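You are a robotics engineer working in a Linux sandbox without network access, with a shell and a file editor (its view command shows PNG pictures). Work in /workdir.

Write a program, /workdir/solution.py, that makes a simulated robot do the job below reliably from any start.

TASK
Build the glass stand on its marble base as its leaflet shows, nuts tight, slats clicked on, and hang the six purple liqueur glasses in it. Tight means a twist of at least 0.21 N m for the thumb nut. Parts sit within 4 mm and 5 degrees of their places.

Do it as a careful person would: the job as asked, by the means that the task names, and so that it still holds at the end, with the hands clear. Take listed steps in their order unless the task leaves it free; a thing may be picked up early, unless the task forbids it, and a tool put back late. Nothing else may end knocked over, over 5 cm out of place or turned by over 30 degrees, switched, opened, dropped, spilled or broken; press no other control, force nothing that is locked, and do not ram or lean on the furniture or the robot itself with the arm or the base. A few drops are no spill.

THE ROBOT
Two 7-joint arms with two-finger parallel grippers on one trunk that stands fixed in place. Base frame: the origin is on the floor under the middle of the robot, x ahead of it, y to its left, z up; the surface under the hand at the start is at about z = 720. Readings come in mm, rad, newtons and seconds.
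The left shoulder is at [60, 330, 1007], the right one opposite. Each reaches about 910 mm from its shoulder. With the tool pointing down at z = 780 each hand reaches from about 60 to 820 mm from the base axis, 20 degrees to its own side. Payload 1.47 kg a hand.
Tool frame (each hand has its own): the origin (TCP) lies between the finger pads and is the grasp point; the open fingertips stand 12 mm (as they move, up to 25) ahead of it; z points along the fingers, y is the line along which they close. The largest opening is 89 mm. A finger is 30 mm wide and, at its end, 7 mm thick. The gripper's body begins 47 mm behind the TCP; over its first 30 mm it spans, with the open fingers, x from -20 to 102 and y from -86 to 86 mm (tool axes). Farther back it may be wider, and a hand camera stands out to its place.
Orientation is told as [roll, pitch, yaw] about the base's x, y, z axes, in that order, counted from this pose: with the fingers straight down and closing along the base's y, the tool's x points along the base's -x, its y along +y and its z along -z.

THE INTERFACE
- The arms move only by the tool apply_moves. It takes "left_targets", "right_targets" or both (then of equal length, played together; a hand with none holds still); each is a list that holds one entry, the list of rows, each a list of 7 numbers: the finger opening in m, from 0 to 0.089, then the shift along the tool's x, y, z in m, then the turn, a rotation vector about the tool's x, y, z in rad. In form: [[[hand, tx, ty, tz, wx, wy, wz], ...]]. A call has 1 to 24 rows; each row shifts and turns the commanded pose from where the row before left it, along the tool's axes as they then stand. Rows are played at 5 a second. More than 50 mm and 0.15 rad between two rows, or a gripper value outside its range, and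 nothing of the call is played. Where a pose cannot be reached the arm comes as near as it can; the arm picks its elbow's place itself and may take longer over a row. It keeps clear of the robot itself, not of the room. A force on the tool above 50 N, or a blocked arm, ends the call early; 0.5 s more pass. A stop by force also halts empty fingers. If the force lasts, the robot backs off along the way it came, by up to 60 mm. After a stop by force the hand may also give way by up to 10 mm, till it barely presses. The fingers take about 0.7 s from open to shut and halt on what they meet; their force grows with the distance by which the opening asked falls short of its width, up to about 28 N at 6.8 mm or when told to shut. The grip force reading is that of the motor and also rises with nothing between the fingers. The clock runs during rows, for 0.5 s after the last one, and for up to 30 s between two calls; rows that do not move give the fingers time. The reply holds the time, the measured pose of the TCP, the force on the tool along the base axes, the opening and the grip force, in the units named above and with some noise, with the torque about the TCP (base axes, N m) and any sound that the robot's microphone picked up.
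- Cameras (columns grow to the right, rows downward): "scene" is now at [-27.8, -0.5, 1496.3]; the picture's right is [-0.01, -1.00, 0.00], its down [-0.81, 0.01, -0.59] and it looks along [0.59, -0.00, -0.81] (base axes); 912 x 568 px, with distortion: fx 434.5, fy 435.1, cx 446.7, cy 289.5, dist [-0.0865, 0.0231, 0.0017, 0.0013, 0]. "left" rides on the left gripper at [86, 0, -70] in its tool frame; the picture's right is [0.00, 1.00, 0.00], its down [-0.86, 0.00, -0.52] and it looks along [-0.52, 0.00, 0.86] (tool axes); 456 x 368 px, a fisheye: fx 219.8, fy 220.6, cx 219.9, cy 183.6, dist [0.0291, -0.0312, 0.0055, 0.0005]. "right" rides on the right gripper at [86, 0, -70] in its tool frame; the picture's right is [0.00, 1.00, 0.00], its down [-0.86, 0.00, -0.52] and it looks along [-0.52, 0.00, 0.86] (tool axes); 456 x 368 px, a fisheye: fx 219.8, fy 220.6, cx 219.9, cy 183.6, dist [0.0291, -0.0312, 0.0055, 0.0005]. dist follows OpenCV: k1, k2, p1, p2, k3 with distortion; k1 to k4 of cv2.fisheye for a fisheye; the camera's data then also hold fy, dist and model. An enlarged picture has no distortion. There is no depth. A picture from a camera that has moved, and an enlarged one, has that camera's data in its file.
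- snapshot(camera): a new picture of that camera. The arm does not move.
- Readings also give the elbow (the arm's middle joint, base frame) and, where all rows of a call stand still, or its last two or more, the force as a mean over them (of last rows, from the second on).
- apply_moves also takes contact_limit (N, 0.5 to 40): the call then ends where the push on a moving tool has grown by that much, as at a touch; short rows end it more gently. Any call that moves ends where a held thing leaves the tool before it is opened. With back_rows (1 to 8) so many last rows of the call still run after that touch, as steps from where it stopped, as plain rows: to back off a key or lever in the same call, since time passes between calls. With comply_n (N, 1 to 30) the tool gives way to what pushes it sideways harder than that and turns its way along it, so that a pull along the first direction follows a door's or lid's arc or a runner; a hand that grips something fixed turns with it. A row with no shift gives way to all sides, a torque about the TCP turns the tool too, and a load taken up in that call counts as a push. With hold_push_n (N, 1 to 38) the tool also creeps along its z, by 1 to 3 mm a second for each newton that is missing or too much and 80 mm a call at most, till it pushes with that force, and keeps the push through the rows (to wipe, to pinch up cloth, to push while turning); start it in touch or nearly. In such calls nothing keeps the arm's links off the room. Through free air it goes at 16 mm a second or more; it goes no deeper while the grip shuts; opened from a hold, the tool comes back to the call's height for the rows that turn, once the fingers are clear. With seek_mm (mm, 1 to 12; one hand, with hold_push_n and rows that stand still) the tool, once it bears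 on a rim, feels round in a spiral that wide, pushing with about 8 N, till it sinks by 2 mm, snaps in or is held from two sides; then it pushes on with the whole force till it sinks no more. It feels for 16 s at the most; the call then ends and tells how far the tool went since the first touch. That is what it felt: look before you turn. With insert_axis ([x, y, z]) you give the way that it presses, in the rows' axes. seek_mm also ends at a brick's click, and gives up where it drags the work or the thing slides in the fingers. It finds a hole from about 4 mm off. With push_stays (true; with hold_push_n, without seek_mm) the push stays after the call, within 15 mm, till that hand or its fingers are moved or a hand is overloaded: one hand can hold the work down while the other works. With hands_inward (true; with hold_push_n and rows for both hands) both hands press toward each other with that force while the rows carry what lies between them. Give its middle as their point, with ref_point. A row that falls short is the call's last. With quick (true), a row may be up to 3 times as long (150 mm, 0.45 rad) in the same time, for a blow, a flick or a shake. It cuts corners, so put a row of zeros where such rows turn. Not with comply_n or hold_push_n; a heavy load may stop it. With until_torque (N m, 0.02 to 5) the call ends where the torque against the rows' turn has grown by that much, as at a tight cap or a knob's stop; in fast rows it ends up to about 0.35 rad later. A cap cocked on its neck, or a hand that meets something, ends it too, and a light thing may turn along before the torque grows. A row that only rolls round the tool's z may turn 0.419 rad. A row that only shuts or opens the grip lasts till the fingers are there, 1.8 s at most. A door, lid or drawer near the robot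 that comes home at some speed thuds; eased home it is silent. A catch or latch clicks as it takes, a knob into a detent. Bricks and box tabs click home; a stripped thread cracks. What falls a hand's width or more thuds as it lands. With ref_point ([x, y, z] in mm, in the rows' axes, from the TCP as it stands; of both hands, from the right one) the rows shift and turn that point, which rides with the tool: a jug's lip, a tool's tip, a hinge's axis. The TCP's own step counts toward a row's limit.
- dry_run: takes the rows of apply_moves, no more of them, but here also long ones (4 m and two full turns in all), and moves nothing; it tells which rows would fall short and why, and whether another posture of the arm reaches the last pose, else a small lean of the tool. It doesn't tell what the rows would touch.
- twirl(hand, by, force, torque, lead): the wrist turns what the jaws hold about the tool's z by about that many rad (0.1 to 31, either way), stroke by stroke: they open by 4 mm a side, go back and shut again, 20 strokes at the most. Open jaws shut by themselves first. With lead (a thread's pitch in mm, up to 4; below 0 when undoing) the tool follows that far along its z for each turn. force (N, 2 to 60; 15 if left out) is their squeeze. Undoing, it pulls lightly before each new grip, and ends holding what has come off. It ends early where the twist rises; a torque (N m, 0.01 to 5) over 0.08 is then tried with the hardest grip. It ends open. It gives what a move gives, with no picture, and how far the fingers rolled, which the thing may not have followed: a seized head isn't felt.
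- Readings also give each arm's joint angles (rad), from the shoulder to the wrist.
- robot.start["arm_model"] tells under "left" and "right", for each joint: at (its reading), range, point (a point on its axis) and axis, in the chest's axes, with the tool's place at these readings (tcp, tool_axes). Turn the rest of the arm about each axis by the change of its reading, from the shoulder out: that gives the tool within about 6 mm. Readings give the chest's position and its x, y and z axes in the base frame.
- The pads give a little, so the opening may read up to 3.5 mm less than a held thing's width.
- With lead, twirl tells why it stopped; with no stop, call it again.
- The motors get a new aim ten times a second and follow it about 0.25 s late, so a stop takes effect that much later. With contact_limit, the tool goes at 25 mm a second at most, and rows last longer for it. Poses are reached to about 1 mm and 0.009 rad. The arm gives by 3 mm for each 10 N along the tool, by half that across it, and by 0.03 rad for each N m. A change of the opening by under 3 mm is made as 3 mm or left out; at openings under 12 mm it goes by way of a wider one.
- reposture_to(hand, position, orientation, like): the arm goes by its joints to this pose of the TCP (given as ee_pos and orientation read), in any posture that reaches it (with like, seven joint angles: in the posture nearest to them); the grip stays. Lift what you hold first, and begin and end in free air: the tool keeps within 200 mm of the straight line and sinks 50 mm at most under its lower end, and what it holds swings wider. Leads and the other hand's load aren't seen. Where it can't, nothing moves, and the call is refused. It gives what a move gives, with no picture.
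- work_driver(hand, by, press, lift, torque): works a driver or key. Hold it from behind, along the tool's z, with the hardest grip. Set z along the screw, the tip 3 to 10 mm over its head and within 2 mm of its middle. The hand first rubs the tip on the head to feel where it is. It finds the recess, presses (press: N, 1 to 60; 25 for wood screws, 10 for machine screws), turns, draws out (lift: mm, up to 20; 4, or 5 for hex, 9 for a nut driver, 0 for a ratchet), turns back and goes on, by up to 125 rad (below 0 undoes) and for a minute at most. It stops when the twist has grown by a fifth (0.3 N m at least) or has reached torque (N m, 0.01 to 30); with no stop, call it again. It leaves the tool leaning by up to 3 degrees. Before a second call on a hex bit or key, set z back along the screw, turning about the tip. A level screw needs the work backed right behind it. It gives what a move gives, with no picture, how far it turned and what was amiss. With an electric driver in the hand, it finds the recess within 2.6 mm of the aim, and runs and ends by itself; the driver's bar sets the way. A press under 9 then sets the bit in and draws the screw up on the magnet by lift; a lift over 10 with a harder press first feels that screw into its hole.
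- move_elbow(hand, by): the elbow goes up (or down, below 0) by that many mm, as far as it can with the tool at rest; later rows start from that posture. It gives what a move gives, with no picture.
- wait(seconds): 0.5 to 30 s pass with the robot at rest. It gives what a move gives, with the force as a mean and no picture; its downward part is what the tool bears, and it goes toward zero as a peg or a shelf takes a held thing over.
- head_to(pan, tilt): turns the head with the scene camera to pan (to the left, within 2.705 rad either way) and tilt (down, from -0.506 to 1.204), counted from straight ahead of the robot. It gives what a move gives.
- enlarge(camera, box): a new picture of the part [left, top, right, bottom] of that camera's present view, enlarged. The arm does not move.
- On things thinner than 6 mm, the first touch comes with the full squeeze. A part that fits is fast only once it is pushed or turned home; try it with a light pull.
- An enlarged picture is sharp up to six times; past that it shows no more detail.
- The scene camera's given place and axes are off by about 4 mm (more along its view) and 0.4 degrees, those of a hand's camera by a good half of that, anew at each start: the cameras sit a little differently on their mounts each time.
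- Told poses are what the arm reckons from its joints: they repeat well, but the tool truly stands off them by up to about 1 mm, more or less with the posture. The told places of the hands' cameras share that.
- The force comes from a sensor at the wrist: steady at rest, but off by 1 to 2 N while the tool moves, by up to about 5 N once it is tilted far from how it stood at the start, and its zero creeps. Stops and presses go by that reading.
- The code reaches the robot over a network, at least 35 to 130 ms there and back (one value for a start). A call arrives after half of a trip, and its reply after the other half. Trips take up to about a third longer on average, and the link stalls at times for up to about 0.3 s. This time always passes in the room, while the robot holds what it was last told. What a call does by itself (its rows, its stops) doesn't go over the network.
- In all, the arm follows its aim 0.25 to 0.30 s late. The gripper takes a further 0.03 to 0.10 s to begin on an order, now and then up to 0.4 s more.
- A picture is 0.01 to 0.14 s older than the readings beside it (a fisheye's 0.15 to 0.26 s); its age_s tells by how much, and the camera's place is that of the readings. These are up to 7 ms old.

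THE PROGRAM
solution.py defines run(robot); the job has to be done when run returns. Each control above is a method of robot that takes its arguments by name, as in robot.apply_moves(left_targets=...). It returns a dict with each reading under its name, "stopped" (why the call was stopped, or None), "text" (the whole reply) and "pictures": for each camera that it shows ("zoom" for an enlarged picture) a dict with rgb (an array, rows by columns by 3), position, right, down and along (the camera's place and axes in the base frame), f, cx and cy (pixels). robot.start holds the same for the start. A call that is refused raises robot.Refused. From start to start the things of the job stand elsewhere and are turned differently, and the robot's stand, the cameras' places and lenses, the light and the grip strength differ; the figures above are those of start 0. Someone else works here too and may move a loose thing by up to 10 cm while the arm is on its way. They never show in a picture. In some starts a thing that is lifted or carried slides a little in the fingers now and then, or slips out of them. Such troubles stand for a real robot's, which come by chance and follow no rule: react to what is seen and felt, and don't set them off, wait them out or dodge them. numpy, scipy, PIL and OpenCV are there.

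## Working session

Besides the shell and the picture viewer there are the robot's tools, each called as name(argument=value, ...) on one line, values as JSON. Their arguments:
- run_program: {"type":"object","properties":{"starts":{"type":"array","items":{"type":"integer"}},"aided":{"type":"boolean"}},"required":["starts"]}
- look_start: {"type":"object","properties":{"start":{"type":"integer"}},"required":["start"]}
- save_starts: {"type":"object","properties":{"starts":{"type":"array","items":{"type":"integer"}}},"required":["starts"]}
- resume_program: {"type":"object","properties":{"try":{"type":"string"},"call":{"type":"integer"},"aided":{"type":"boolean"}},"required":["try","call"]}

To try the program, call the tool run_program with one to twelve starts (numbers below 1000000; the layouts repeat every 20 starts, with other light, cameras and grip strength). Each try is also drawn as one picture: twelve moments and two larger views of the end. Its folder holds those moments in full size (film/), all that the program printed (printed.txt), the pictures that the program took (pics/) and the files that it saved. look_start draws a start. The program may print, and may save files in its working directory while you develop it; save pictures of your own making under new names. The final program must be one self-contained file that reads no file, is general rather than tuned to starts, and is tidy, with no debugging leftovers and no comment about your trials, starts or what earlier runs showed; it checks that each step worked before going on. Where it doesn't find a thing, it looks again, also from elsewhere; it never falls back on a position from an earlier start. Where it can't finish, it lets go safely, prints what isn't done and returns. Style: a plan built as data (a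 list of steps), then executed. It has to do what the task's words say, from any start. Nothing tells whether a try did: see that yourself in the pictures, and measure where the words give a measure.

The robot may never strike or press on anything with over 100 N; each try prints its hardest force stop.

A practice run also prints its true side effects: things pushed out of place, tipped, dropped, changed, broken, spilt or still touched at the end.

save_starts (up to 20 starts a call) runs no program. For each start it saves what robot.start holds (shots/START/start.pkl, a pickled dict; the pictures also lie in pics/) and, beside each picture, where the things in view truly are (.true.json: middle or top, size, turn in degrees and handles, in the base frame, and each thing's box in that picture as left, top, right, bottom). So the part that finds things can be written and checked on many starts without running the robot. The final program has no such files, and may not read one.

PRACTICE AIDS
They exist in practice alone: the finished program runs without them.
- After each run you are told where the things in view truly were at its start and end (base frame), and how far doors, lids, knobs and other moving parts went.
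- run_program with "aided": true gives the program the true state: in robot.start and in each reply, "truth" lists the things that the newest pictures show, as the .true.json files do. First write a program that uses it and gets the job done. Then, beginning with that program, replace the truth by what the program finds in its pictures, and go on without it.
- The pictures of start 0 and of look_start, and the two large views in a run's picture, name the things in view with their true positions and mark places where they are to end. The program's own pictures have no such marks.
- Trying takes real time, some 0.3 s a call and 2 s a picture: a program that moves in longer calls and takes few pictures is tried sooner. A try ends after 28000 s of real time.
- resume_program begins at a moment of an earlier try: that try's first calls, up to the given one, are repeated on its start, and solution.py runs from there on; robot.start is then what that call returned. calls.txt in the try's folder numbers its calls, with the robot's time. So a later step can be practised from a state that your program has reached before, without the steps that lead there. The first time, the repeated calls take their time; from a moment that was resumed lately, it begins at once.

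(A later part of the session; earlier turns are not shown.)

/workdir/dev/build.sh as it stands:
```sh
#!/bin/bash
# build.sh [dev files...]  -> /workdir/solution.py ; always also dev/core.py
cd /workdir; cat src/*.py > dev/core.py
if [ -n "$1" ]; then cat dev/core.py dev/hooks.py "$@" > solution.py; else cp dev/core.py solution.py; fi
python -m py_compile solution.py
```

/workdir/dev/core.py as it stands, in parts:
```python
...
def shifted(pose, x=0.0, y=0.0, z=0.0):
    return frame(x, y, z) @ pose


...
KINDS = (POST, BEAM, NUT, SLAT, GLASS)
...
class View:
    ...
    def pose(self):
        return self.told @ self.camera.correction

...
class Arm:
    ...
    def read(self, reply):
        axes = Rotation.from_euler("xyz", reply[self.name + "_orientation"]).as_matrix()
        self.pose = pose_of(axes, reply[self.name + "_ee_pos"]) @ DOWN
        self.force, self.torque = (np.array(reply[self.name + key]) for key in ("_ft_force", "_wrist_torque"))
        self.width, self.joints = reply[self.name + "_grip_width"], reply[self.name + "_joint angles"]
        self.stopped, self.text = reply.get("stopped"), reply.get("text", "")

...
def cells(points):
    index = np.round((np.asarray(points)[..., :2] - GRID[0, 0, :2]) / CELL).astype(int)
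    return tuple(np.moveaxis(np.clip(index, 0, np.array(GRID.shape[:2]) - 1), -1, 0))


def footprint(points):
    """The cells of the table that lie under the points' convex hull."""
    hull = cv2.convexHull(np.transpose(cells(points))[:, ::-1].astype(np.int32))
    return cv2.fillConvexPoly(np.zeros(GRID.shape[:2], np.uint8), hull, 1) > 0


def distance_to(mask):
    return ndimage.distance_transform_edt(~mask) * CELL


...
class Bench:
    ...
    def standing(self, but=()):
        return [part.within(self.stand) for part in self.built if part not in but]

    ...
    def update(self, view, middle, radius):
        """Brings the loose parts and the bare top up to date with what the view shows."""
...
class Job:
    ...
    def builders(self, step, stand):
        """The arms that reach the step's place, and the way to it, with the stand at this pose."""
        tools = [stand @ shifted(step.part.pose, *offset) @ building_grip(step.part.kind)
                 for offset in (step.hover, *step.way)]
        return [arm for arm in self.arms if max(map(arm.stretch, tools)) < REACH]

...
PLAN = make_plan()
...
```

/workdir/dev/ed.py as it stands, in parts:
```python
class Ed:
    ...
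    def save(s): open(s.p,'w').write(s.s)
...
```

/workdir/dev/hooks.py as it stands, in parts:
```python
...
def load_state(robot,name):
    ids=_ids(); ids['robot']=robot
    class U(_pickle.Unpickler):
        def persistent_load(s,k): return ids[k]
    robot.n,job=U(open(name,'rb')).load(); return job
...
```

```bash
cd /workdir; cat src/e_job.py
```

```text
# -------------------------------------------------------------------------------------------- the job

CRUISE = 905.0         # the hand and its load travel above this height
ATTEMPTS = 5
FIRM_HOLD = (0.8, 0.6, 0.8, 0.006, 0.008, 0.006)
SLIDING_HOLD = (4.0, 0.6, 4.0, 0.02, 0.12, 0.02)


@dataclass(eq=False)
class Step:
    """One step of the plan. Offsets are from the part's place, in the stand's axes."""
    name: str
    action: object
    part: Part = None        # in its place in the stand's frame
    guides: tuple = ()       # the built parts by which that place is measured
    hover: tuple = ()        # the offset at which the part waits while the place is measured
    way: tuple = ()          # the offsets by which it then goes in, before it is lowered
    touch: float = 0.0       # how far above its place it comes to bear
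    pushes: tuple = ()       # the forces, in N, with which it is pressed home, in turn till it clicks
    glances: tuple = ()      # further places to measure from, as offsets of the hand along its own axes


class Job:
    """Carries out the steps with one arm at a time, while the other one rests."""

    def __init__(self, robot):
        self.robot, self.bench = robot, Bench()
        self.arms = [Arm(robot, "left"), Arm(robot, "right")]
        self.arm, self.scene = self.arms[0], Camera(robot, "scene")
        self.held, self.held_width, self.misses = None, 0.0, 0

    def perform(self, step):
        for attempt in range(ATTEMPTS):
            try:
                if attempt:
                    self.survey()
                return step.action(self, step)
            except (Trouble, self.robot.Refused) as trouble:
                print(f"Trying to {step.name}: {trouble}.")
        raise Trouble(f"could not {step.name}")

    # Moving

    def load(self, tool=None):
        """What is in the fingers, with the tool at this pose or where it is."""
        return [self.held.within(self.arm.pose if tool is None else tool)] if self.held else []

    def check_grip(self):
        if self.held and abs(self.arm.width - self.held_width) > 4:
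            kind, self.held = self.held.kind, None
            self.arm.grip(self.held_width + PLAY)
            raise Trouble(f"the {kind.name} slipped out of the fingers")

    def move(self, goal, step=45.0, **options):
        """True if the hand got there, False if it was stopped."""
        arrived = self.arm.go(goal, step, **options)
        self.check_grip()
        return arrived

    def feel_to(self, goal, limit=5.0):
        """Goes slowly where nothing should be in the way."""
        if not self.move(goal, 15, contact_limit=limit):
            raise Trouble("something is in the way")

    def aloft(self, tool, floor=CRUISE):
        """The pose, raised till the hand and its load are above the floor, and leaning as the reach demands."""
        for _ in range(4):
            tips = carry(tool, at_heights(rectangle(30, 60), 25))
            lowest = min(points[:, 2].min() for points in [tips] + [part.cloud for part in self.load(tool)])
            tool = self.arm.leaned(shifted(tool, z=max(0.0, floor - lowest)))
        return tool

    def rise(self):
        goal = self.aloft(self.arm.pose)
        if goal[2, 3] > self.arm.pose[2, 3] + 4 and not self.move(goal, 20):
            raise Trouble("the hand caught on something as it rose")

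    def fly(self, goal):
        """Takes the hand up and over the goal."""
        self.rise()
        goal = self.aloft(goal)
        if not self.move(goal) or np.linalg.norm(goal[:3, 3] - self.arm.pose[:3, 3]) > 15 and not self.move(goal):
            raise Trouble("the arm did not get there")

    def park(self):
        if apart(self.arm.pose, self.arm.rest) > 20:
            self.fly(self.arm.rest)
        if not self.held:
            self.arm.unfold()

    def use(self, arm):
        if arm is not self.arm:
            self.park()
            self.arm = arm

    # Looking

    def scene_view(self, xs, ys):
        return self.scene.enlarge(camera_pose(self.scene.lens), at_heights(lattice(xs, ys), TABLE, TABLE + 110))

    def survey(self):
        """Finds the stand and the loose parts anew with the scene camera, then the stand from close by."""
        self.park()
        whole = self.scene_view((250, 850), (-380, 480))
        if not self.bench.locate(whole, spot(whole, BASE, (520, 50), 280)[:3] + self.stand_guess(), True):
            raise Trouble("the marble base is not to be seen")
        rough = self.bench.stand
        halves = [self.scene_view(rough[0, 3] + np.array((-260, 300)), rough[1, 3] + np.array(ys))
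                  for ys in ((-440, 0), (0, 400))]
        near_end = carry(rough, (-POST_X / 2, 0, 0))
        self.fly(tool_at(near_end + [0, 0, 220], self.arm.azimuth(near_end) + 0.7 * self.arm.side))
        view = self.arm.look(around(rough[:3, 3], 190)).past(self.load())
        if not self.bench.locate(view, spot(view, BASE, rough[:3, 3], 60)[:2] + [rough], True):
            raise Trouble("the marble base is not where it seemed to be")
        self.scene.correction = inverse(whole.told) @ self.bench.stand @ inverse(rough) @ whole.pose
        for half in [whole] + halves:
            self.bench.update(half, self.bench.stand[:3, 3], 440)

    def stand_guess(self):
        return [] if self.bench.stand is None else [self.bench.stand]

    def look_round(self, position, radius=150.0):
        view = self.arm.look(around(position, radius, TABLE, TABLE + 60))
        self.bench.update(view.past(self.load()), position, radius)

    def search(self, kind):
        """Looks over the whole bench with the hand cameras till a loose part of this kind turns up."""
        x, y = self.bench.stand[:2, 3]
        for side, ahead in product((190, -230, 0, 340, -380), (-140, 120)):
            position = np.array([max(x + ahead, 280), y + side, TABLE + 220])
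            self.use(self.arms[int(position[1] < 0)])
            self.arm.grip(89)
            self.fly(tool_at(position, self.arm.azimuth(position) + 0.7 * self.arm.side))
            self.look_round(position, 190)
            if any(part.kind is kind for part in self.bench.loose):
                return
        raise Trouble(f"no loose {kind.name} is to be seen")

    def check_hold(self, view):
        """Measures how the part sits in the fingers, also after it has slid."""
        (part,), tool = self.load(), self.arm.pose
        shape, axes, pads = part.kind.shape, tool[:3, :3], carry(inverse(self.held.pose), (0, 0, 15))
        firm = fit(shape, part.pose, [view], FIRM_HOLD, 2, axes)
        slides = [(0, 0, 0)] + [slide for slide in product((-5, 0, 5), (0, 5, 10), (-0.12, 0, 0.12))
                                if firm.quality < 0.9 * self.held.quality]
        guesses = [nudged(part.pose, np.r_[axes @ (x, 0, z), axes[:, 1] * pitch], pads) for x, z, pitch in slides]
        slid = best_fit(shape, guesses, [view], SLIDING_HOLD, 3, axes)
        best = slid if slid.quality > firm.quality + 0.04 else firm
        if best.quality < 0.8 * part.kind.sure:
            raise Trouble(f"the {part.kind.name} does not sit in the fingers as it should")
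        self.held = Part(part.kind, inverse(tool) @ best.pose, best.quality)

    def measure(self, part):
        """Where a built part is, as seen from where the hand is."""
        placed = part.within(self.bench.stand)
        view = self.arm.look(placed.cloud).past(self.bench.standing([part]), 0)
        guesses = variants(NUT, placed.pose) if part.kind is NUT else [placed.pose]
        return best_fit(part.kind.shape, guesses, [view], (2, 2, 1.5, 0.02, 0.02, 0.1 * (part.kind is not GLASS)), 4)

    # Picking up and putting down

    def take(self, part, arms, to_build):
        """Picks the part up, or else changes what is known or what is in the way. True if it is held now."""
        grasps = self.bench.grasps(part, arms, to_build)
        if grasps:
            self.use(grasps[0].arm)
            self.fly(grasps[0].tool)
            self.look_round(part.pose[:3, 3])
            again = [new for new in self.bench.loose if new.kind is part.kind and apart(new.pose, part.pose) < 22]
            if not again:
                return False
            part = again[0]
            grasps = self.bench.grasps(part, [self.arm], to_build)
        if grasps and grasps[0].room >= LEAST_ROOM:
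            return self.grasp(grasps[0])
        if grasps and grasps[0].nearest:
            self.set_aside(grasps[0].nearest, distance_to(footprint(part.cloud)) < 110)
        elif to_build:
            self.set_aside(part, distance_to(footprint(part.cloud)) < 40, arms)
        else:
            raise Trouble(f"the {part.kind.name} lies where no hand can take it")
        return False

    def grasp(self, grasp):
        arm, part, kind = self.arm, grasp.part, grasp.part.kind
        hold = inverse(grasp.tool) @ part.pose
        back = frame(z=carry(hold, kind.shape.cloud)[:, 2].min() - fingertip(grasp.width) - 15)
        self.fly(grasp.tool @ back)
        arm.grip(grasp.width + grasp.play)
        self.feel_to(arm.leaned(grasp.tool @ back))
        view = arm.look(part.cloud).past(self.bench.standing() + [new for new in self.bench.loose if new is not part])
        seen = refine(view, kind, part.pose)
        self.bench.loose.remove(part)
        if seen.quality < kind.sure or apart(seen.pose, part.pose) > 8:
            self.bench.mistaken.append(part)
            self.rise()
            self.look_round(part.pose[:3, 3])
            return False
        tool = seen.pose @ inverse(hold)
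        arm.settle(arm.leaned(tool @ back), 0.8)
        self.feel_to(tool)
        arm.settle(tool, 0.6)
        arm.grip(grasp.width - PLAY)
        self.held, self.held_width = Part(kind, inverse(arm.pose) @ seen.pose, 1.0), grasp.width
        self.misses = 0
        self.check_grip()
        self.move(shifted(arm.pose, z=30), 10)
        self.check_hold(arm.look(self.load()[0].cloud))
        return True

    def release(self):
        self.held = None
        self.arm.grip(self.held_width + PLAY)

    def set_aside(self, part, keep_off, arms=()):
        """Moves a loose part to a free place; with `arms`, to one where one of these can take it for building."""
        if self.take(part, self.arms, False):
            self.put_down(keep_off, arms)

    def put_down(self, keep_off=False, arms=()):
        arm, kind = self.arm, self.held.kind
        for _ in range(3):
            part, tool = self.free_place(keep_off, arms or [arm])
            self.fly(tool)
            self.look_round(part.pose[:3, 3])
            if all(gap(part.cloud, other.solids()) > 5 for other in self.bench.loose):
                break
        else:
            raise Trouble(f"there is no free place for the {kind.name}")
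        self.check_hold(arm.look(self.load()[0].cloud))
        tool = part.pose @ inverse(self.held.pose)
        self.feel_to(shifted(tool, z=10))
        if self.move(shifted(tool, z=-8), 2, contact_limit=2.5):
            raise Trouble(f"the {kind.name} found nothing to stand on")
        self.release()
        self.bench.loose.append(part)
        self.move(arm.leaned(arm.pose @ frame(z=-30)), 10)

    def free_place(self, keep_off, arms):
        """A free place for the held part and the tool's pose there."""
        kind, room = self.held.kind, self.bench.room_meter()
        for part in self.bench.free_places(kind, self.arm.pose[:3, 3], keep_off):
            if all(arm.stretch(part.pose @ building_grip(kind)) > REACH - 40 for arm in arms):
                continue
            tools = [pose @ inverse(self.held.pose) for pose in alike(part)]
            for tool in sorted(filter(self.arm.reaches, tools), key=lambda tool: strain(self.arm, tool)):
                if room(tool, self.held_width + PLAY)[0] > 12:
                    return Part(kind, tool @ self.held.pose), tool
        raise Trouble(f"there is no free place for the {kind.name}")

    # The steps

    def prepare(self, step):
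        for self.arm in self.arms:
            self.park()
        self.survey()

    def calibrate(self, step):
        """Corrects each hand camera's told place by looking at the near socket from several sides."""
        for arm in self.arms:
            self.use(arm)
            arm.grip(40)
            socket, room, views = carry(self.bench.stand, (-POST_X, 0, SOCKET_TOP)), self.bench.room_meter(), []
            for height, wrist in ((170, 0.7), (70, 0.7), (70, 2.3), (150, 3.8)):
                tool = tool_at(socket + [0, 0, height], arm.azimuth(socket) + arm.side * wrist)
                while min(room(tool @ frame(yaw=yaw), 40)[0] for yaw in np.arange(0, 6.2, 0.4)) < 20 and height < 170:
                    tool, height = shifted(tool, z=10), height + 10
                if not views:
                    self.fly(tool)
                self.move(tool, 20)
                views.append(arm.look(around(socket, 0.55 * height, TABLE + SLAB_TOP, socket[2])))
                if len(views) == 1 and not self.bench.locate(views[0], [self.bench.stand], True):
                    raise Trouble("the base is not where it was")
            before, result = arm.camera.correction, Fit(self.bench.stand, 0)
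            for search, shift in ((5, 2.5), (1.5, 1)):
                result = fit(BASE.shape, result.pose, views, upright(BASE, 5), search,
                             camera_freedom=[shift] * 3 + [shift / 400] * 3)
            if result.quality < 0.6:
                arm.camera.correction = before
                raise Trouble("the views of the base do not agree")
            self.bench.stand = result.pose

    def builders(self, step, stand):
        """The arms that reach the step's place, and the way to it, with the stand at this pose."""
        tools = [stand @ shifted(step.part.pose, *offset) @ building_grip(step.part.kind)
                 for offset in (step.hover, *step.way)]
        return [arm for arm in self.arms if max(map(arm.stretch, tools)) < REACH]

    def bring_near(self, step):
        """If the arm on a part's side cannot reach that part's place, pulls the base nearer by its socket."""
        bench = self.bench
        sides = {kind: self.arms[int(sum(part.pose[1, 3] - bench.stand[1, 3] for part in bench.loose
                                         if part.kind is kind) < 0)] for kind in KINDS}

        def handy(stand):
            return all(sides[step.part.kind] in self.builders(step, stand) for step in PLAN if step.way)

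        for _ in range(8):
            if handy(bench.stand):
                return
            slab, edge, options = bench.standing()[0].cloud, distance_to(~bench.bare), []
            for length, angle in product(range(10, 170, 5), np.linspace(-0.5, 0.5, 9)):
                way = (bench.stand @ frame(yaw=angle))[:3, 0] * -1
                shift = way * (length + 10)
                if handy(shifted(bench.stand, *(way * length))) and edge[cells(slab + shift)].min() > 5:
                    swept = distance_to(footprint(np.r_[slab, slab + shift]))
                    gaps = [(swept[cells(part.cloud)].min(), part) for part in bench.loose]
                    cost = length + sum(60 * (space < 12) + 15 * ramp(space, 25, 10) for space, _ in gaps)
                    options.append((cost, shift, swept, [part for space, part in gaps if space < 12]))
            if not options:
                return
            _, shift, swept, blockers = min(options, key=lambda option: option[0])
            if blockers:
                self.set_aside(blockers[0], swept < 60)
            else:
                self.drag(shift)
        raise Trouble("the base is still too far away")

    def drag(self, shift):
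        bench, room = self.bench, self.bench.room_meter()
        socket = Part(POST, bench.stand @ frame(-POST_X, 0, SLAB_TOP + 4 + fingertip(32)))
        options = [(arm, pose @ DOWN) for arm, pose in product(self.arms, alike(socket)) if arm.reaches(pose @ DOWN)]
        arm, tool = min(options, key=lambda option: strain(*option) - 0.5 * min(
            room(shifted(option[1], *(share * shift + [0, 0, 30])), 44)[0] for share in (0, 0.5, 1)).clip(None, 20))
        self.use(arm)
        self.fly(tool)
        arm.grip(44)
        before = bench.stand
        if not bench.locate(arm.look(around(tool[:3, 3], 150)), [before]) or apart(before, bench.stand) > 4:
            raise Trouble("the base is not where it was")
        self.feel_to(bench.stand @ inverse(before) @ tool)
        arm.grip(22)
        if abs(arm.width - 32) < 3:
            self.move(shifted(arm.pose, *shift), 4)
        arm.grip(44)
        guess = frame(*(arm.pose[:3, 3] - tool[:3, 3]) * [1, 1, 0]) @ bench.stand
        self.rise()
        if not bench.locate(arm.look(around(guess[:3, 3], 170)), [guess]):
            raise Trouble("the base did not follow")

    def fetch(self, step):
        """Picks up a part for the step, first clearing the way in and whatever hems that part in."""
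        bench, kind = self.bench, step.part.kind
        for _ in range(12):
            arms = self.builders(step, bench.stand)
            if not arms:
                raise Trouble("no arm reaches its place")
            parts = sorted((part for part in bench.loose if part.kind is kind), key=lambda part: -part.quality)
            if not parts:
                self.search(kind)
                continue
            entry = Part(kind, bench.stand @ shifted(step.part.pose, *step.hover))
            blockers = [part for part in bench.loose if gap(part.cloud, entry.solids()) < 8]

            def cost(part):
                grasps = bench.grasps(part, arms, True)
                sideways = abs(carry(inverse(bench.stand), part.pose[:3, 3])[1])
                return ((grasps[0].cost if grasps else 60) + sideways / 15 + 20 * ramp(part.quality / kind.sure, 1.3, 1)
                        - 100 * (part in blockers))

            part = min(parts, key=cost)
            blockers = [other for other in blockers if other is not part]
            if blockers:
                self.set_aside(blockers[0], False)
            elif self.take(part, arms, True):
                return
        raise Trouble(f"no {kind.name} could be picked up")

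    def mount(self, step):
        """Fetches a part, measures its place, puts it there and makes sure that it stays."""
        bench, kind = self.bench, step.part.kind
        if self.held and (self.held.kind is not kind or self.misses > 1):
            self.put_down()
        if not self.held:
            self.fetch(step)
        self.misses += 1
        arm = self.arm
        turned = min((pose for pose in alike(step.part) if kind is not GLASS or abs(pose[0, 0]) < 0.01),
                     key=lambda pose: 50 * (not arm.reaches(bench.stand @ pose @ inverse(self.held.pose)))
                     + strain(arm, bench.stand @ pose @ inverse(self.held.pose)))

        def tool(offset):
            return bench.stand @ shifted(turned, *offset) @ inverse(self.held.pose)

        self.fly(tool(step.hover))
        view = arm.look(np.r_[self.load()[0].cloud, around(tool((0, 0, 0))[:3, 3], 90, TABLE, CRUISE - 20)])
        self.check_hold(view)
        if not bench.locate(view.past(self.load()), [bench.stand]):
            raise Trouble("the stand is not where it was")
        self.feel_to(arm.leaned(tool(step.hover)), 3)
        self.aim(step, tool(step.hover))
        self.seat(step, [tool(offset) for offset in step.way], tool((0, 0, 0)))
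        self.release()
        bench.built.append(step.part)
        self.move(arm.leaned(shifted(arm.pose, z=45)), 10)
        if kind is not NUT and not self.in_place(step.part):
            bench.built.remove(step.part)
            raise Trouble(f"the {kind.name} is not in its place")

    def aim(self, step, hover):
        """Measures the step's guides and the held part with the same camera, so that its errors cancel."""
        bench, arm, views = self.bench, self.arm, []
        guides, place = joined(step.guides), step.part.within(bench.stand)
        marks = carry(bench.stand, guides.cloud)
        marks = marks[np.linalg.norm(marks - place.pose[:3, 3] * [1, 1, 0] - [0, 0, marks[:, 2].max()], axis=1)
                      < place.kind.radius + 35]
        for offset in step.glances:
            self.move(self.aloft(hover @ frame(*offset), self.load(hover)[0].cloud[:, 2].min()), 20)
            views.append(arm.look(marks).past(self.load() + bench.standing(step.guides)))
        if views:
            self.move(hover, 20)
        view = arm.look(np.r_[marks, self.load()[0].cloud])
        self.check_hold(view)
        views = views or [view.past(self.load() + bench.standing(step.guides))]
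        result = fit(guides, bench.stand, views, (2, 2, 0, 0, 0, 0.0 if place.kind is NUT else 0.01), 3)
        if result.quality < 0.4:
            raise Trouble("its place is not to be made out")
        bench.stand = result.pose

    def seat(self, step, way, home):
        """Takes the held part along the way and lowers it home; where it does not go, backs out again."""
        arm, heard = self.arm, ""

        def height():
            self.check_grip()
            return arm.pose[2, 3] - home[2, 3] - step.touch

        arm.settle(way[0])
        arrived = all(self.move(tool, 5, contact_limit=3) for tool in way[1:])
        if arrived:
            arm.settle(way[-1])
            self.move(shifted(home, z=-3), 3, contact_limit=4)
            heard += arm.text
            if height() > 2.5 and step.pushes:
                arm.stay(8, hold_push_n=step.pushes[0], seek_mm=3)
                heard += arm.text
        if not arrived or height() > 2.5:
            for tool in way[::-1] if arrived else way[:1]:
                self.move(tool, 5)
            raise Trouble("it does not go in")
        for force in step.pushes:
            if "snap" not in heard:
                arm.stay(6, hold_push_n=force)
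                heard += arm.text
        if len(step.pushes) > 1 and "snap" not in heard:
            print("No click was heard.")

    def in_place(self, part):
        seen, place = self.measure(part), self.bench.stand @ part.pose
        top = (0, 0, part.kind.height)
        return (seen.quality > 0.8 * part.kind.sure and lean(seen.pose) < 0.07
                and np.linalg.norm(carry(seen.pose, top) - carry(place, top)) < 3.5)

    def tighten(self, step):
        """Spins the nut down its stud, setting the hand over the stud anew every two turns."""
        nut = self.bench.stand @ step.part.pose
        centre = nut[:3, 3] + [0, 0, 9.5 + fingertip(28)]
        if self.arm.stretch(tool_at(centre, 0)) > REACH:
            self.use(min(self.arms, key=lambda arm: arm.stretch(tool_at(centre, 0))))
        arm = self.arm
        if apart(arm.pose, nut) > 15:
            self.fly(tool_at(centre, arm.azimuth(centre) + arm.side))
        arm.grip(38)
        self.feel_to(tool_at(centre, heading(arm.pose)))
        stops = 0
        for _ in range(9):
            arm.settle(tool_at(centre, heading(arm.pose)), 0.6)
            arm.read(self.robot.twirl(hand=arm.name, by=12.0, lead=THREAD_PITCH, torque=NUT_TORQUE))
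            arm.opening = arm.width
            stops = stops + 1 if "torque asked for" in (arm.stopped or "") else 0
            if stops == 2:
                break
        self.move(arm.leaned(shifted(arm.pose, z=35)), 10)
        if stops < 2 or not self.in_place(step.part):
            raise Trouble("the nut has not come down tight")

    def inspect(self, step):
        """Looks once more at every glass, and hangs up again any that has gone."""
        for step in PLAN:
            if step.way and step.part.kind is GLASS:
                place = self.bench.stand @ step.part.pose
                self.fly(tool_at(place[:3, 3], heading(self.arm.pose)))
                if step.part not in self.bench.built or not self.in_place(step.part):
                    print(f"Not sure of the step to {step.name}.")

    def finish(self, step=None):
        """Puts down what is still held and takes the hands clear of the work."""
        if self.held:
            self.put_down()
        self.park()


# ------------------------------------------------------------------------------------------- the plan

def make_plan():
    beam = Part(BEAM, frame(z=POST_TOP))
    posts = {end: Part(POST, frame(x, 0, SLAB_TOP)) for end, x in (("far", POST_X), ("near", -POST_X))}
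    slats = [Part(SLAT, frame(x, 0, BEAM_TOP)) for x in TENON_X]
    steps = [Step("find the kit", Job.prepare), Step("check the hand cameras", Job.calibrate),
             Step("bring the base within reach", Job.bring_near)]
    for end, post in posts.items():
        steps.append(Step(f"stand the {end} post in its socket", Job.mount, post, (FOUNDATION,),
                          hover=(0, 0, 45), way=[(0, 0, 24)], pushes=(12,)))
    steps.append(Step("lay the beam on the studs", Job.mount, beam, tuple(posts.values()), hover=(0, 0, 45),
                      way=[(0, 0, 35)], pushes=(10,), glances=[(-90, 45, 0), (30, 45, 0)]))
    for end, post in posts.items():
        nut = Part(NUT, shifted(post.pose, z=BEAM_TOP - SLAB_TOP))
        steps.append(Step(f"set the {end} nut on its stud", Job.mount, nut, (post,),
                          hover=(0, 0, 28), way=[(0, 0, 17)], touch=7.6, pushes=(4,)))
        steps.append(Step(f"tighten the {end} nut", Job.tighten, nut))
    for number, slat in enumerate(slats, 1):
        steps.append(Step(f"click on slat {number}", Job.mount, slat, (beam,),
                          hover=(0, 0, 26), way=[(0, 0, 18)], touch=1.3, pushes=(12, 20, 29, 38)))
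    for (name, side), (number, x) in product((("right", -1), ("left", 1)), enumerate(GLASS_X)):
        entry = (0, 46 * side, 12)
        steps.append(Step(f"hang glass {number + 1} on the {name}", Job.mount,
                          Part(GLASS, frame(x, GLASS_Y * side, GLASS_Z)), tuple(slats[number:number + 2]),
                          hover=entry, way=[entry, (0, 0, 12)], touch=5))
    return steps + [Step("check the glasses", Job.inspect), Step("take the hands clear", Job.finish)]


PLAN = make_plan()


def run(robot):
    job = Job(robot)
    for index, step in enumerate(PLAN):
        try:
            job.perform(step)
        except Trouble:
            print("Not done: " + "; ".join(step.name for step in PLAN[index:-1]) + ".")
            try:
                job.finish()
            except (Trouble, robot.Refused) as trouble:
                print(f"While stopping: {trouble}.")
            return
    print("The stand is built and the six glasses hang in it.")
```

```bash
cd /workdir; cat dev/hooks.py; cat dev/none.py dev/u6.py; cat dev/ed.py; cat dev/t9.py; cat dev/off.py; ls runs | tail -20
```

```text
# ---- dev hooks
import time as _time, os as _os, sys as _sys, pickle as _pickle, traceback as _tb
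from PIL import Image as _Image
np.set_printoptions(precision=2,suppress=True,linewidth=170)
_N=[0]; _T0=_time.time()
def dbg(tag,view,items=()):
    im=view.rgb.copy()
    for shape,pose in items:
        if pose is None: continue
        pts=match_edges(view,shape,pose,view.pose,3)[0]
        for u in view.project(carry(pose,pts)): cv2.circle(im,tuple(np.round(u*16).astype(int)),8,(0,255,0),-1,cv2.LINE_AA,4)
    _N[0]+=1; cv2.putText(im,'%d %s'%(_N[0],tag),(4,26),0,0.45,(255,255,0),1,cv2.LINE_AA)
    _Image.fromarray(im).save('d%03d_%s.jpg'%(_N[0],tag.split()[0]),quality=85); return _N[0]
def P(p): return 'None' if p is None else '(%.1f %.1f %.1f | %.3f %.3f %.3f)'%(*p[:3,3],*(tilt_of(p if p[2,2]<0 else p@DOWN)[:2]),heading(p))
def extra(t): return ' '.join(l for l in t.split('\n') if not l.startswith(('left_','right_','time_s','chest','head','left joints','right joints','stopped in')))
class Counted:
    def __init__(s,r,n=0): s.r=r; s.n=n; s.start=r.start; s.Refused=r.Refused; s.t=0
    def __getattr__(s,k):
        if k.startswith('__') or k=='r': raise AttributeError(k)
        f=getattr(s.r,k)
        def call(**a):
            s.n+=1; r=f(**a); s.t=r.get('time_s',s.t)
            h=a.get('hand') or ('left' if 'left_targets' in a else 'right' if 'right_targets' in a else None)
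            if h and (r.get('stopped') or extra(r['text']).strip() or 'hold_push_n' in a or k!='apply_moves'):
                print('      #%d %s'%(s.n,k),{x:y for x,y in a.items() if 'targets' not in x and x not in('hand','like')},r[h+'_ee_pos'],'F',r[h+'_ft_force'],'w',r[h+'_grip_width'],'|',(r.get('stopped') or '')[:110],'|',extra(r['text'])[:200])
            return r
        return call
def _ids():
    d={'kind:'+k.name:k for k in KINDS+(BASE,)}; d['found']=FOUNDATION
    for st in PLAN:
        if st.part is not None and not any(v is st.part for v in d.values()): d['part:'+st.name]=st.part
    for n in ('Job','Arm','Camera','Bench','Part'): d['class:'+n]=globals()[n]
    return d
def save_state(job,name):
    ids={id(v):k for k,v in _ids().items()}; ids[id(job.robot)]='robot'
    for c in [job.scene]+[a.camera for a in job.arms]: c.lens={k:v for k,v in c.lens.items() if k!='rgb'}
    class K(_pickle.Pickler):
        def persistent_id(s,o): return ids.get(id(o))
    with open(name,'wb') as f: K(f).dump((job.robot.n,job))
def load_state(robot,name):
    ids=_ids(); ids['robot']=robot
    class U(_pickle.Unpickler):
        def persistent_load(s,k): return ids[k]
    robot.n,job=U(open(name,'rb')).load(); return job
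_fit=fit; _last={}
def fit(shape,pose,views,*a,**k):
    r=_fit(shape,pose,views,*a,**k); r.args=(shape,views); _last['fit']=r; return r
_best=best_fit
def best_fit(*a):
    r=_best(*a); _last['fit']=r; return r
def _wrap(cls,name,after,before=None):
    f=getattr(cls,name)
    def g(self,*a,**k):
        pre=before(self,*a) if before else None
        try: r=f(self,*a,**k)
        except Trouble as e: after(self,a,e,pre); raise
        after(self,a,r,pre); return r
    setattr(cls,name,g)
def _lastdbg(tag):
    r=_last['fit']
    if not hasattr(r,'args'): return 'no fit'
    return 'q%.2f d%s'%(r.quality,[dbg(tag+' q%.2f'%r.quality,v,[(r.args[0],r.pose)]) for v in r.args[1]])
_wrap(Bench,'locate',lambda s,a,r,pre:print('   locate',r,P(pre),'->',P(s.stand),_lastdbg('locate')),lambda s,*a:s.stand)
_wrap(Bench,'update',lambda s,a,r,pre:print('   update d%d'%dbg('update',a[0],[(p.kind.shape,p.pose) for p in s.loose]),' '.join('%s(%.0f,%.0f)%d%s'%(p.kind.name[0],*p.pose[:2,3],100*p.quality,'' if p in pre else '*') for p in sorted(s.loose,key=lambda p:p.kind.name))),lambda s,*a:list(s.loose))
_wrap(Job,'check_hold',lambda s,a,r,pre:print('   hold',r or '',P(pre),'->',P(s.held.pose),'q%.2f d%d'%(s.held.quality,dbg('hold',a[0],[(s.held.kind.shape,s.arm.pose@s.held.pose)]))),lambda s,*a:s.held.pose)
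_wrap(Job,'aim',lambda s,a,r,pre:print('   aim',r or '',P(pre),'->',P(s.bench.stand),_lastdbg('aim')),lambda s,*a:s.bench.stand)
_wrap(Job,'measure',lambda s,a,r,pre:print('   measure',P(s.bench.stand@a[0].pose),'->',P(r.pose),_lastdbg('measure')))
_wrap(Job,'grasp',lambda s,a,r,pre:print('   grasped',r,'w',s.arm.width),lambda s,g:print('   grasp',g.arm.name,g.part.kind.name,P(g.part.pose),'tool',P(g.tool),'room %.1f play %d wrist %.2f'%(g.room,g.play,g.arm.wrist(g.tool))))
_wrap(Job,'seat',lambda s,a,r,pre:print('   seated',r or '',P(s.arm.pose),'home',P(a[2])))
_wrap(Job,'set_aside',lambda s,a,r,pre:None,lambda s,p,*a:print('   SET ASIDE',p.kind.name,P(p.pose)))
_wrap(Job,'put_down',lambda s,a,r,pre:print('   put down',r or '',P(s.arm.pose)))
_wrap(Job,'search',lambda s,a,r,pre:None,lambda s,k:print('   SEARCH',k.name))
_wrap(Job,'drag',lambda s,a,r,pre:None,lambda s,k:print('   DRAG',k))
_wrap(Job,'calibrate',lambda s,a,r,pre:print('   cal',P(s.bench.stand),_lastdbg('cal'),[(x.camera.correction[:3,3],turn_between(np.eye(4),x.camera.correction)*1000) for x in s.arms]))
for _st in PLAN: _st.action=getattr(Job,_st.action.__name__)
def _before(job,step):
    i=PLAN.index(step); print('STEP %d %s  call %d t %.0f real %.0f'%(i,step.name,job.robot.n,job.robot.t,_time.time()-_T0),flush=True)
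    save_state(job,'ck%02d.pkl'%i)
_wrap(Job,'perform',lambda s,a,r,pre:None,_before)
_run=run
RESUME=None; UNTIL=None
def run(robot):
    robot=Counted(robot)
    if RESUME:
        job=load_state(robot,'/workdir/runs/%s/ck%02d.pkl'%RESUME)
        for step in PLAN[RESUME[1]:UNTIL]: job.perform(step)
    elif UNTIL:
        job=Job(robot)
        for step in PLAN[:UNTIL]: job.perform(step)
    else: _run(robot)
    print('END call %d t %.0f real %.0f'%(robot.n,robot.t,_time.time()-_T0))

UNTIL=6
class Ed:
    def __init__(s,p): s.p='/workdir/src/'+p; s.s=open(s.p).read()
    def rep(s,a,b):
        assert s.s.count(a)==1,(s.s.count(a),a); s.s=s.s.replace(a,b); s.save(); return s
    def between(s,a,b,new):
        i=s.s.index(a); j=s.s.index(b,i+1) if b else len(s.s); s.s=s.s[:i]+new+s.s[j:]; s.save(); return s
    def save(s): open(s.p,'w').write(s.s)
A,B,C,D,E=[Ed(f) for f in ('a_geometry.py','b_vision.py','c_arm.py','d_bench.py','e_job.py')]
from off import *
from multiprocessing import Pool
np.set_printoptions(precision=1,suppress=True,linewidth=200)
def one(s):
    rb=FakeRobot(f'../data/{s}'); st=pickle.load(open(f'../shots/{s}/start.pkl','rb')); st['pictures']=rb.start['pictures']; rb.start=st
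    J=Job(rb); C={'scene':J.scene,'left':J.arms[0].camera,'right':J.arms[1].camera}
    f=sorted(glob.glob(f'../data/{s}/*zoom.png'))
    V=[View(load(x),C[n]) for x,n in zip(f,['scene']*3+['left']*2+['right']*2)]
    b=J.bench; t=time.time()
    ok=b.locate(V[0],stand_guesses(V[0],(520,50),280))
    out=f'{s} base {ok} {b.stand[:2,3]} {heading(b.stand):.2f} t{time.time()-t:.1f}'
    for v in V[:3]:
        t=time.time(); b.update(v,b.stand[:3,3],440); out+=f' t{time.time()-t:.1f}'
    out+='\n   '+' | '.join(k.name+' '+' '.join('%d'%(100*p.quality) for p in b.loose if p.kind is k) for k in KINDS)
    L=pickle.load(open('layouts.pkl','rb'))[s]
    im=np.dstack([b.bare*160]*3).astype(np.uint8)
    for p in b.loose: im[footprint(p.cloud)]=dict(post=(255,0,0),beam=(255,128,0),nut=(255,255,0),slat=(0,255,255),glass=(255,0,255))[p.kind.name]
    im[footprint(b.standing()[0].cloud)]=255
    im=cv2.resize(im[::-1,::-1].copy(),None,fx=1.6,fy=1.6,interpolation=cv2.INTER_NEAREST); cv2.putText(im,str(s),(4,16),0,0.6,(255,255,0),2)
    out+='\n   '
    t=time.time()
    for step in PLAN:
        if step.way:
            k=step.part.kind; arms=J.builders(step,b.stand) or J.arms
            if not J.builders(step,b.stand): out+='(FAR)'
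            parts=[p for p in b.loose if p.kind is k]
            if not parts: out+=f'{k.name}:none '; b.built.append(step.part); continue
            entry=Part(k,b.stand@shifted(step.part.pose,*step.hover)); bl=[p for p in b.loose if gap(p.cloud,entry.solids())<8]
            def cost(part):
                g=b.grasps(part,arms,True); sw=abs(carry(inverse(b.stand),part.pose[:3,3])[1])
                return (g[0].cost if g else 60)+sw/15+20*ramp(part.quality/k.sure,1.3,1)-100*(part in bl)
            p=min(parts,key=cost); g=b.grasps(p,arms,True)
            if [x for x in bl if x is not p]: out+='(LANE)'
            if not g: g=b.grasps(p,J.arms,False); out+='(MOVE)'
            out+=f'{k.name[0]}{g[0].arm.name[0].upper()}{g[0].room:.0f}'+('!'+(g[0].nearest.kind.name if g[0].nearest else 'fixed') if g[0].room<3 else '')+' ' if g else k.name+':NOGRASP '
            b.loose.remove(p); b.built.append(step.part)
    return out+f' t{time.time()-t:.1f}\n',im
if __name__=='__main__':
    R=Pool(2).map(one,[int(a) for a in sys.argv[1:]] or range(20)); print(''.join(r[0] for r in R)); sheet([r[1] for r in R],4)
import glob,pickle,time,sys
from core import *
from cam import load
from PIL import Image
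class FakeRobot:
    def __init__(s,d):
        s.start={'pictures':{c:load(f'{d}/000_{c}.png') for c in ('scene','left','right')}}
def draw(im,view,shape,pose,col=(0,255,0)):
    pts=match_edges(view,shape,pose,view.pose,3)[0]
    for u in view.project(carry(pose,pts)): cv2.circle(im,tuple(np.round(u*16).astype(int)),8,col,-1,cv2.LINE_AA,4)
def label(im,view,pose,t,col=(255,255,0)):
    u=view.project(pose[:3,3]); cv2.putText(im,t,tuple(int(a) for a in u),0,0.4,col,1,cv2.LINE_AA)
def sheet(ims,cols,out='/workdir/view/a.png',scale=1):
    h=max(i.shape[0] for i in ims); w=max(i.shape[1] for i in ims); W=np.zeros((h*((len(ims)+cols-1)//cols),w*cols,3),np.uint8)
    for k,i in enumerate(ims): W[(k//cols)*h:(k//cols)*h+i.shape[0],(k%cols)*w:(k%cols)*w+i.shape[1]]=i
    if scale!=1: W=cv2.resize(W,None,fx=scale,fy=scale,interpolation=cv2.INTER_AREA)
    Image.fromarray(W).save(out)
010_start16
010_start17
010_start18
010_start19
011_start8
012_start8
013_start8
014_start8
015_start8
016_start10
017_start28
017_start30
018_start21
018_start23
018_start24
018_start25
018_start26
018_start27
018_start28
018_start30
```

```bash
cd /workdir; ls runs/017_start30 runs/018_start30 | head -80; ls -la --time-style=full-iso runs/018_start30 | head -12; cat dev/e4.py; cat runs/017_start30/printed.txt | cut -c1-260 | head -40
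```

```text
runs/017_start30:
calls.txt
ck00.pkl
ck01.pkl
ck02.pkl
ck03.pkl
d001_locate.jpg
d002_locate.jpg
d003_update.jpg
d004_update.jpg
d005_update.jpg
d006_locate.jpg
d007_locate.jpg
d008_cal.jpg
d009_cal.jpg
d010_cal.jpg
d011_cal.jpg
d012_locate.jpg
d013_locate.jpg
d014_update.jpg
d015_update.jpg
d016_update.jpg
d017_locate.jpg
d018_locate.jpg
d019_update.jpg
d020_update.jpg
d021_update.jpg
d022_locate.jpg
d023_locate.jpg
d024_update.jpg
d025_update.jpg
d026_update.jpg
d027_locate.jpg
d028_locate.jpg
d029_update.jpg
d030_update.jpg
d031_update.jpg
film
film.png
pics
printed.txt
solution.py

runs/018_start30:
cal.pkl
calls.txt
ck00.pkl
d001_locate.jpg
d002_locate.jpg
d003_update.jpg
d004_update.jpg
d005_update.jpg
film
film.png
pics
printed.txt
solution.py
total 9424
drwxr-xr-x  4 agent agent    4096 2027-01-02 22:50:27.395680235 +0000 .
drwxr-xr-x 45 agent agent    4096 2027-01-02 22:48:05.435675047 +0000 ..
-rw-r--r--  1 agent agent 7529513 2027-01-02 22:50:14.696143179 +0000 cal.pkl
-rw-r--r--  1 agent agent    1658 1970-01-01 00:00:00.000000000 +0000 calls.txt
-rw-r--r--  1 agent agent   52577 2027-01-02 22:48:06.852160889 +0000 ck00.pkl
-rw-r--r--  1 agent agent   97694 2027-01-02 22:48:13.099675327 +0000 d001_locate.jpg
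-rw-r--r--  1 agent agent   35714 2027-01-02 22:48:21.179786395 +0000 d002_locate.jpg
-rw-r--r--  1 agent agent  101552 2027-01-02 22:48:26.843993438 +0000 d003_update.jpg
-rw-r--r--  1 agent agent   99937 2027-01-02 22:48:32.101131494 +0000 d004_update.jpg
-rw-r--r--  1 agent agent  102025 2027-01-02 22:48:35.411396247 +0000 d005_update.jpg
drwxr-xr-x  2 agent agent    4096 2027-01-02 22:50:27.383680235 +0000 film
def run(robot):
    robot=Counted(robot); job=Job(robot); job.perform(PLAN[0]); b=job.bench; out={}
    for arm in job.arms:
        job.use(arm); arm.grip(40); so=carry(b.stand,(-POST_X,0,SOCKET_TOP)); views=[]
        for i,(h,w,tl,off) in enumerate(((170,.7,0,0),(90,.7,0,0),(90,2.3,0,0),(150,3.8,0,0),(120,0.7,-0.45,60),(130,0.7,0.4,-60))):
            t=tool_at(so+[0,0,h],arm.azimuth(so)+arm.side*w)@frame(-off)@pose_of(turn([0,-tl,0]),0)
            if i==0: job.fly(t)
            if i==4: job.move(shifted(tool_at(so+[0,0,150],arm.azimuth(so)+arm.side*w)))
            job.move(t,20); v=arm.look(around(so,0.55*h,740,760)); views.append((v.rgb,v.told,v.focal,v.centre,v.blockers))
        zs=[]
        job.fly(tool_at(so+[60,0,170],arm.azimuth(so)+arm.side*.7)); arm.grip(24)
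        for x in (-50,50):
            p=carry(b.stand,(x,0,20+24.8)); t=tool_at(p,arm.azimuth(p)+arm.side*.7)
            job.move(shifted(t,z=130)); job.move(shifted(t,z=15),15,contact_limit=5); job.move(shifted(t,z=-15),2,contact_limit=2); z0=arm.pose[2,3]; arm.stay(4,hold_push_n=3)
            zs.append((z0-44.8,arm.pose[2,3]-44.8,arm.force[2])); job.move(shifted(t,z=130))
        print('TOUCH',arm.name,np.array(zs).ravel()); out[arm.name]=(views,zs)
    out['stand']=b.stand; _pickle.dump(out,open('cal.pkl','wb'))
STEP 0 find the kit  call 0 t 0 real 0
   locate True None -> (606.8 -23.1 720.0 | 0.000 0.000 0.022) q0.88 d[1]
   locate True (606.8 -23.1 720.0 | 0.000 0.000 0.022) -> (593.8 -16.9 720.0 | 0.000 0.000 0.026) q0.61 d[2]
   update d3 b(562,-151)72* g(672,171)97* g(507,193)96* g(407,72)95* g(573,174)93* g(548,110)86* g(612,116)86* n(748,149)97* n(401,158)92* p(540,265)81* p(557,221)78* s(616,-253)91* s(542,-257)90* s(424,-278)89* s(852,-299)74*
   update d4 b(561,-151)82* g(407,72)97* g(611,116)84* g(548,109)83* g(672,171)97 g(507,193)96 g(573,174)93 n(748,149)97* n(401,158)96* p(540,265)81 p(557,221)78 s(616,-253)94* s(542,-257)92* s(424,-278)89* s(852,-299)87*
   update d5 b(561,-151)82 g(407,72)97* g(672,170)95* g(507,193)94* g(573,174)93* g(611,116)84* g(548,109)83* n(748,149)95* n(401,158)92* p(544,267)87* p(558,221)71* s(852,-299)73* s(616,-253)94 s(542,-257)92 s(424,-278)89
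STEP 1 check the hand cameras  call 8 t 13 real 19
   locate True (593.8 -16.9 720.0 | 0.000 0.000 0.026) -> (596.6 -18.7 720.0 | 0.000 0.000 0.009) q0.62 d[6]
   locate True (597.7 -17.0 720.0 | 0.000 0.000 0.029) -> (600.1 -20.8 720.0 | 0.000 0.000 0.015) q0.68 d[7]
   cal (597.6 -17.4 720.0 | 0.000 0.000 0.028) q0.74 d[8, 9, 10, 11] [(array([-0.88,  0.95, -4.7 ]), array([-3.79, -0.69,  0.57])), (array([ 2.22, -2.01, -4.58]), array([-1.85, -1.94, -1.42]))]
STEP 2 bring the base within reach  call 38 t 61 real 55
STEP 3 stand the far post in its socket  call 38 t 61 real 55
Trying to stand the far post in its socket: no arm reaches its place.
      #41 reposture_to {'position': [330.0, -480.0, 1030.0], 'orientation': [0.0, 0.0, -1.3]} [330.2, -479.7, 1030.6] F [-0.2, 0.0, -0.2] w 39.6 |  | 
   locate True (597.6 -17.4 720.0 | 0.000 0.000 0.028) -> (593.8 -16.8 720.0 | 0.000 0.000 0.026) q0.88 d[12]
   locate True (593.8 -16.8 720.0 | 0.000 0.000 0.026) -> (597.0 -17.4 720.0 | 0.000 0.000 0.026) q0.95 d[13]
   update d14 b(565,-152)72* g(675,170)97* g(410,72)96* g(511,192)95* g(576,173)93* g(615,115)87* g(551,109)83* n(751,148)94* n(405,158)93* p(544,265)81* p(561,220)78* s(619,-253)91* s(427,-278)89* s(546,-257)89* s(855,-300)75*
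   update d15 b(565,-152)82* g(410,72)96* g(615,115)85* g(551,109)83* g(675,170)97 g(511,192)95 g(576,173)93 n(751,148)98* n(405,158)94* p(544,265)81 p(561,220)78 s(619,-253)95* s(546,-257)91* s(427,-279)91* s(856,-300)76*
   update d16 b(564,-152)66* g(410,72)97* g(510,192)95* g(675,170)95* g(576,173)94* g(615,115)84* g(551,109)84* n(751,148)97* n(405,158)94* p(548,266)85* p(561,220)73* s(856,-300)73* s(619,-253)95 s(546,-257)91 s(427,-279)91
Trying to stand the far post in its socket: no arm reaches its place.
   locate True (597.0 -17.4 720.0 | 0.000 0.000 0.026) -> (597.1 -17.4 720.0 | 0.000 0.000 0.027) q0.88 d[17]
   locate True (597.1 -17.4 720.0 | 0.000 0.000 0.027) -> (597.1 -17.6 720.0 | 0.000 0.000 0.027) q0.95 d[18]
   update d19 b(565,-152)70* g(675,170)97* g(511,192)95* g(410,72)95* g(576,173)92* g(615,115)87* g(551,109)86* n(405,158)93* n(751,148)92* p(550,267)83* p(561,220)78* s(619,-253)91* s(427,-279)89* s(546,-258)88* s(855,-300)74*
   update d20 b(565,-152)82* g(410,71)97* g(615,115)84* g(551,109)83* g(675,170)97 g(511,192)95 g(576,173)92 n(751,148)96* n(405,157)92* p(550,267)83 p(561,220)78 s(619,-254)95* s(546,-258)91* s(427,-279)89* s(856,-300)76*
   update d21 b(565,-152)82 g(410,71)97* g(675,170)95* g(576,173)94* g(510,192)94* g(615,115)84* g(551,108)83* n(751,148)97* n(405,157)94* p(549,267)88* p(561,220)72* s(855,-300)72* s(619,-254)95 s(546,-258)91 s(427,-279)89
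Trying to stand the far post in its socket: no arm reaches its place.
   locate True (597.1 -17.6 720.0 | 0.000 0.000 0.027) -> (597.0 -17.6 720.0 | 0.000 0.000 0.026) q0.88 d[22]
   locate True (597.0 -17.6 720.0 | 0.000 0.000 0.026) -> (597.3 -16.5 720.0 | 0.000 0.000 0.027) q0.95 d[23]
   update d24 b(565,-151)73* g(675,171)97* g(511,193)96* g(410,72)95* g(576,174)93* g(615,116)87* g(551,110)83* n(405,158)94* n(751,149)94* p(544,265)81* p(561,221)78* s(620,-252)92* s(428,-278)89* s(546,-257)88* s(856,-299)74*
   update d25 b(565,-151)83* g(410,72)96* g(615,116)84* g(551,110)83* g(675,171)97 g(511,193)96 g(576,174)93 n(751,149)95* n(405,158)93* p(544,265)81 p(561,221)78 s(620,-253)95* s(546,-257)91* s(428,-278)89* s(856,-299)75*
   update d26 b(565,-151)83 g(410,72)97* g(675,171)95* g(510,193)93* g(576,174)92* g(615,116)84* g(551,110)84* n(751,149)95* n(405,158)93* p(549,268)88* p(561,221)73* s(856,-299)69* s(620,-253)95 s(546,-257)91 s(428,-278)89
Trying to stand the far post in its socket: no arm reaches its place.
   locate True (597.3 -16.5 720.0 | 0.000 0.000 0.027) -> (597.3 -16.5 720.0 | 0.000 0.000 0.027) q0.88 d[27]
   locate True (597.3 -16.5 720.0 | 0.000 0.000 0.027) -> (597.2 -16.8 720.0 | 0.000 0.000 0.027) q0.95 d[28]
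   update d29 b(565,-151)72* g(675,171)96* g(511,193)95* g(410,72)95* g(576,174)93* g(615,116)87* g(551,110)84* n(751,149)95* n(405,158)94* p(550,268)84* p(561,221)78* s(620,-253)91* s(428,-278)89* s(546,-257)88* s(856,-299)73*
   update d30 b(565,-151)81* g(410,72)96* g(615,116)84* g(551,109)83* g(675,171)96 g(511,193)95 g(576,174)93 n(751,149)94* n(405,158)92* p(550,268)84 p(561,221)78 s(620,-253)94* s(546,-257)90* s(428,-278)89* s(856,-299)75*
   update d31 b(565,-151)81 g(410,72)97* g(510,192)95* g(675,170)93* g(576,174)92* g(551,109)85* g(615,116)84* n(751,149)95* n(405,158)92* p(544,265)83* p(561,221)73* s(856,-299)73* s(620,-253)94 s(546,-257)90 s(428,-278)89
Trying to stand the far post in its socket: no arm reaches its place.
Traceback (most recent call last):
```

```bash
cd /workdir/dev; ./build.sh dev/none.py; cat > ld.py <<'E'
import sys,types
src=open('/workdir/dev/core.py').read()+open('/workdir/dev/hooks.py').read()
m=types.ModuleType('solution'); sys.modules['solution']=m; exec(compile(src,'sol','exec'),m.__dict__)
globals().update({k:v for k,v in m.__dict__.items() if not k.startswith('__')})
class R: 
    n=0; Refused=Exception
def ck(run,i): return load_state(R(),'/workdir/runs/%s/ck%02d.pkl'%(run,i))
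def barepic(b):
    im=np.dstack([b.bare*160]*3).astype(np.uint8)
    for p in b.loose: im[footprint(p.cloud)]=dict(post=(255,0,0),beam=(255,128,0),nut=(255,255,0),slat=(0,255,255),glass=(255,0,255))[p.kind.name]
    im[footprint(b.standing()[0].cloud)]=255
    return cv2.resize(im[::-1,::-1].copy(),None,fx=3,fy=3,interpolation=cv2.INTER_NEAREST)
E
cat > t10.py <<'E'
from ld import *
J=ck('017_start30',2); b=J.bench
_Image.fromarray(barepic(b)).save('../view/a.png')
sides = {kind: J.arms[int(sum(part.pose[1, 3] - b.stand[1, 3] for part in b.loose if part.kind is kind) < 0)] for kind in KINDS}
for L in range(0,170,20):
    st=shifted(b.stand,-L); print(L,[s.name for s in PLAN if s.way and sides[s.part.kind] not in J.builders(s,st)], distance_to(~b.bare)[cells(b.standing()[0].cloud+[-L-10,0,0])].min())
E
sed -i 's/^globals().update.*/globals().update({k:v for k,v in m.__dict__.items() if not k.startswith("__")}); from PIL import Image/' ld.py; sed -i 's/_Image/Image/' t10.py; python t10.py
```

```text
0 ['stand the far post in its socket', 'set the far nut on its stud', 'hang glass 1 on the right'] 10.0
20 ['stand the far post in its socket', 'set the far nut on its stud', 'hang glass 1 on the right'] 0.0
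40 ['stand the far post in its socket', 'set the far nut on its stud', 'hang glass 1 on the right'] 0.0
60 [] 0.0
80 [] 0.0
100 [] 0.0
120 [] 0.0
140 [] 0.0
160 [] 0.0
```

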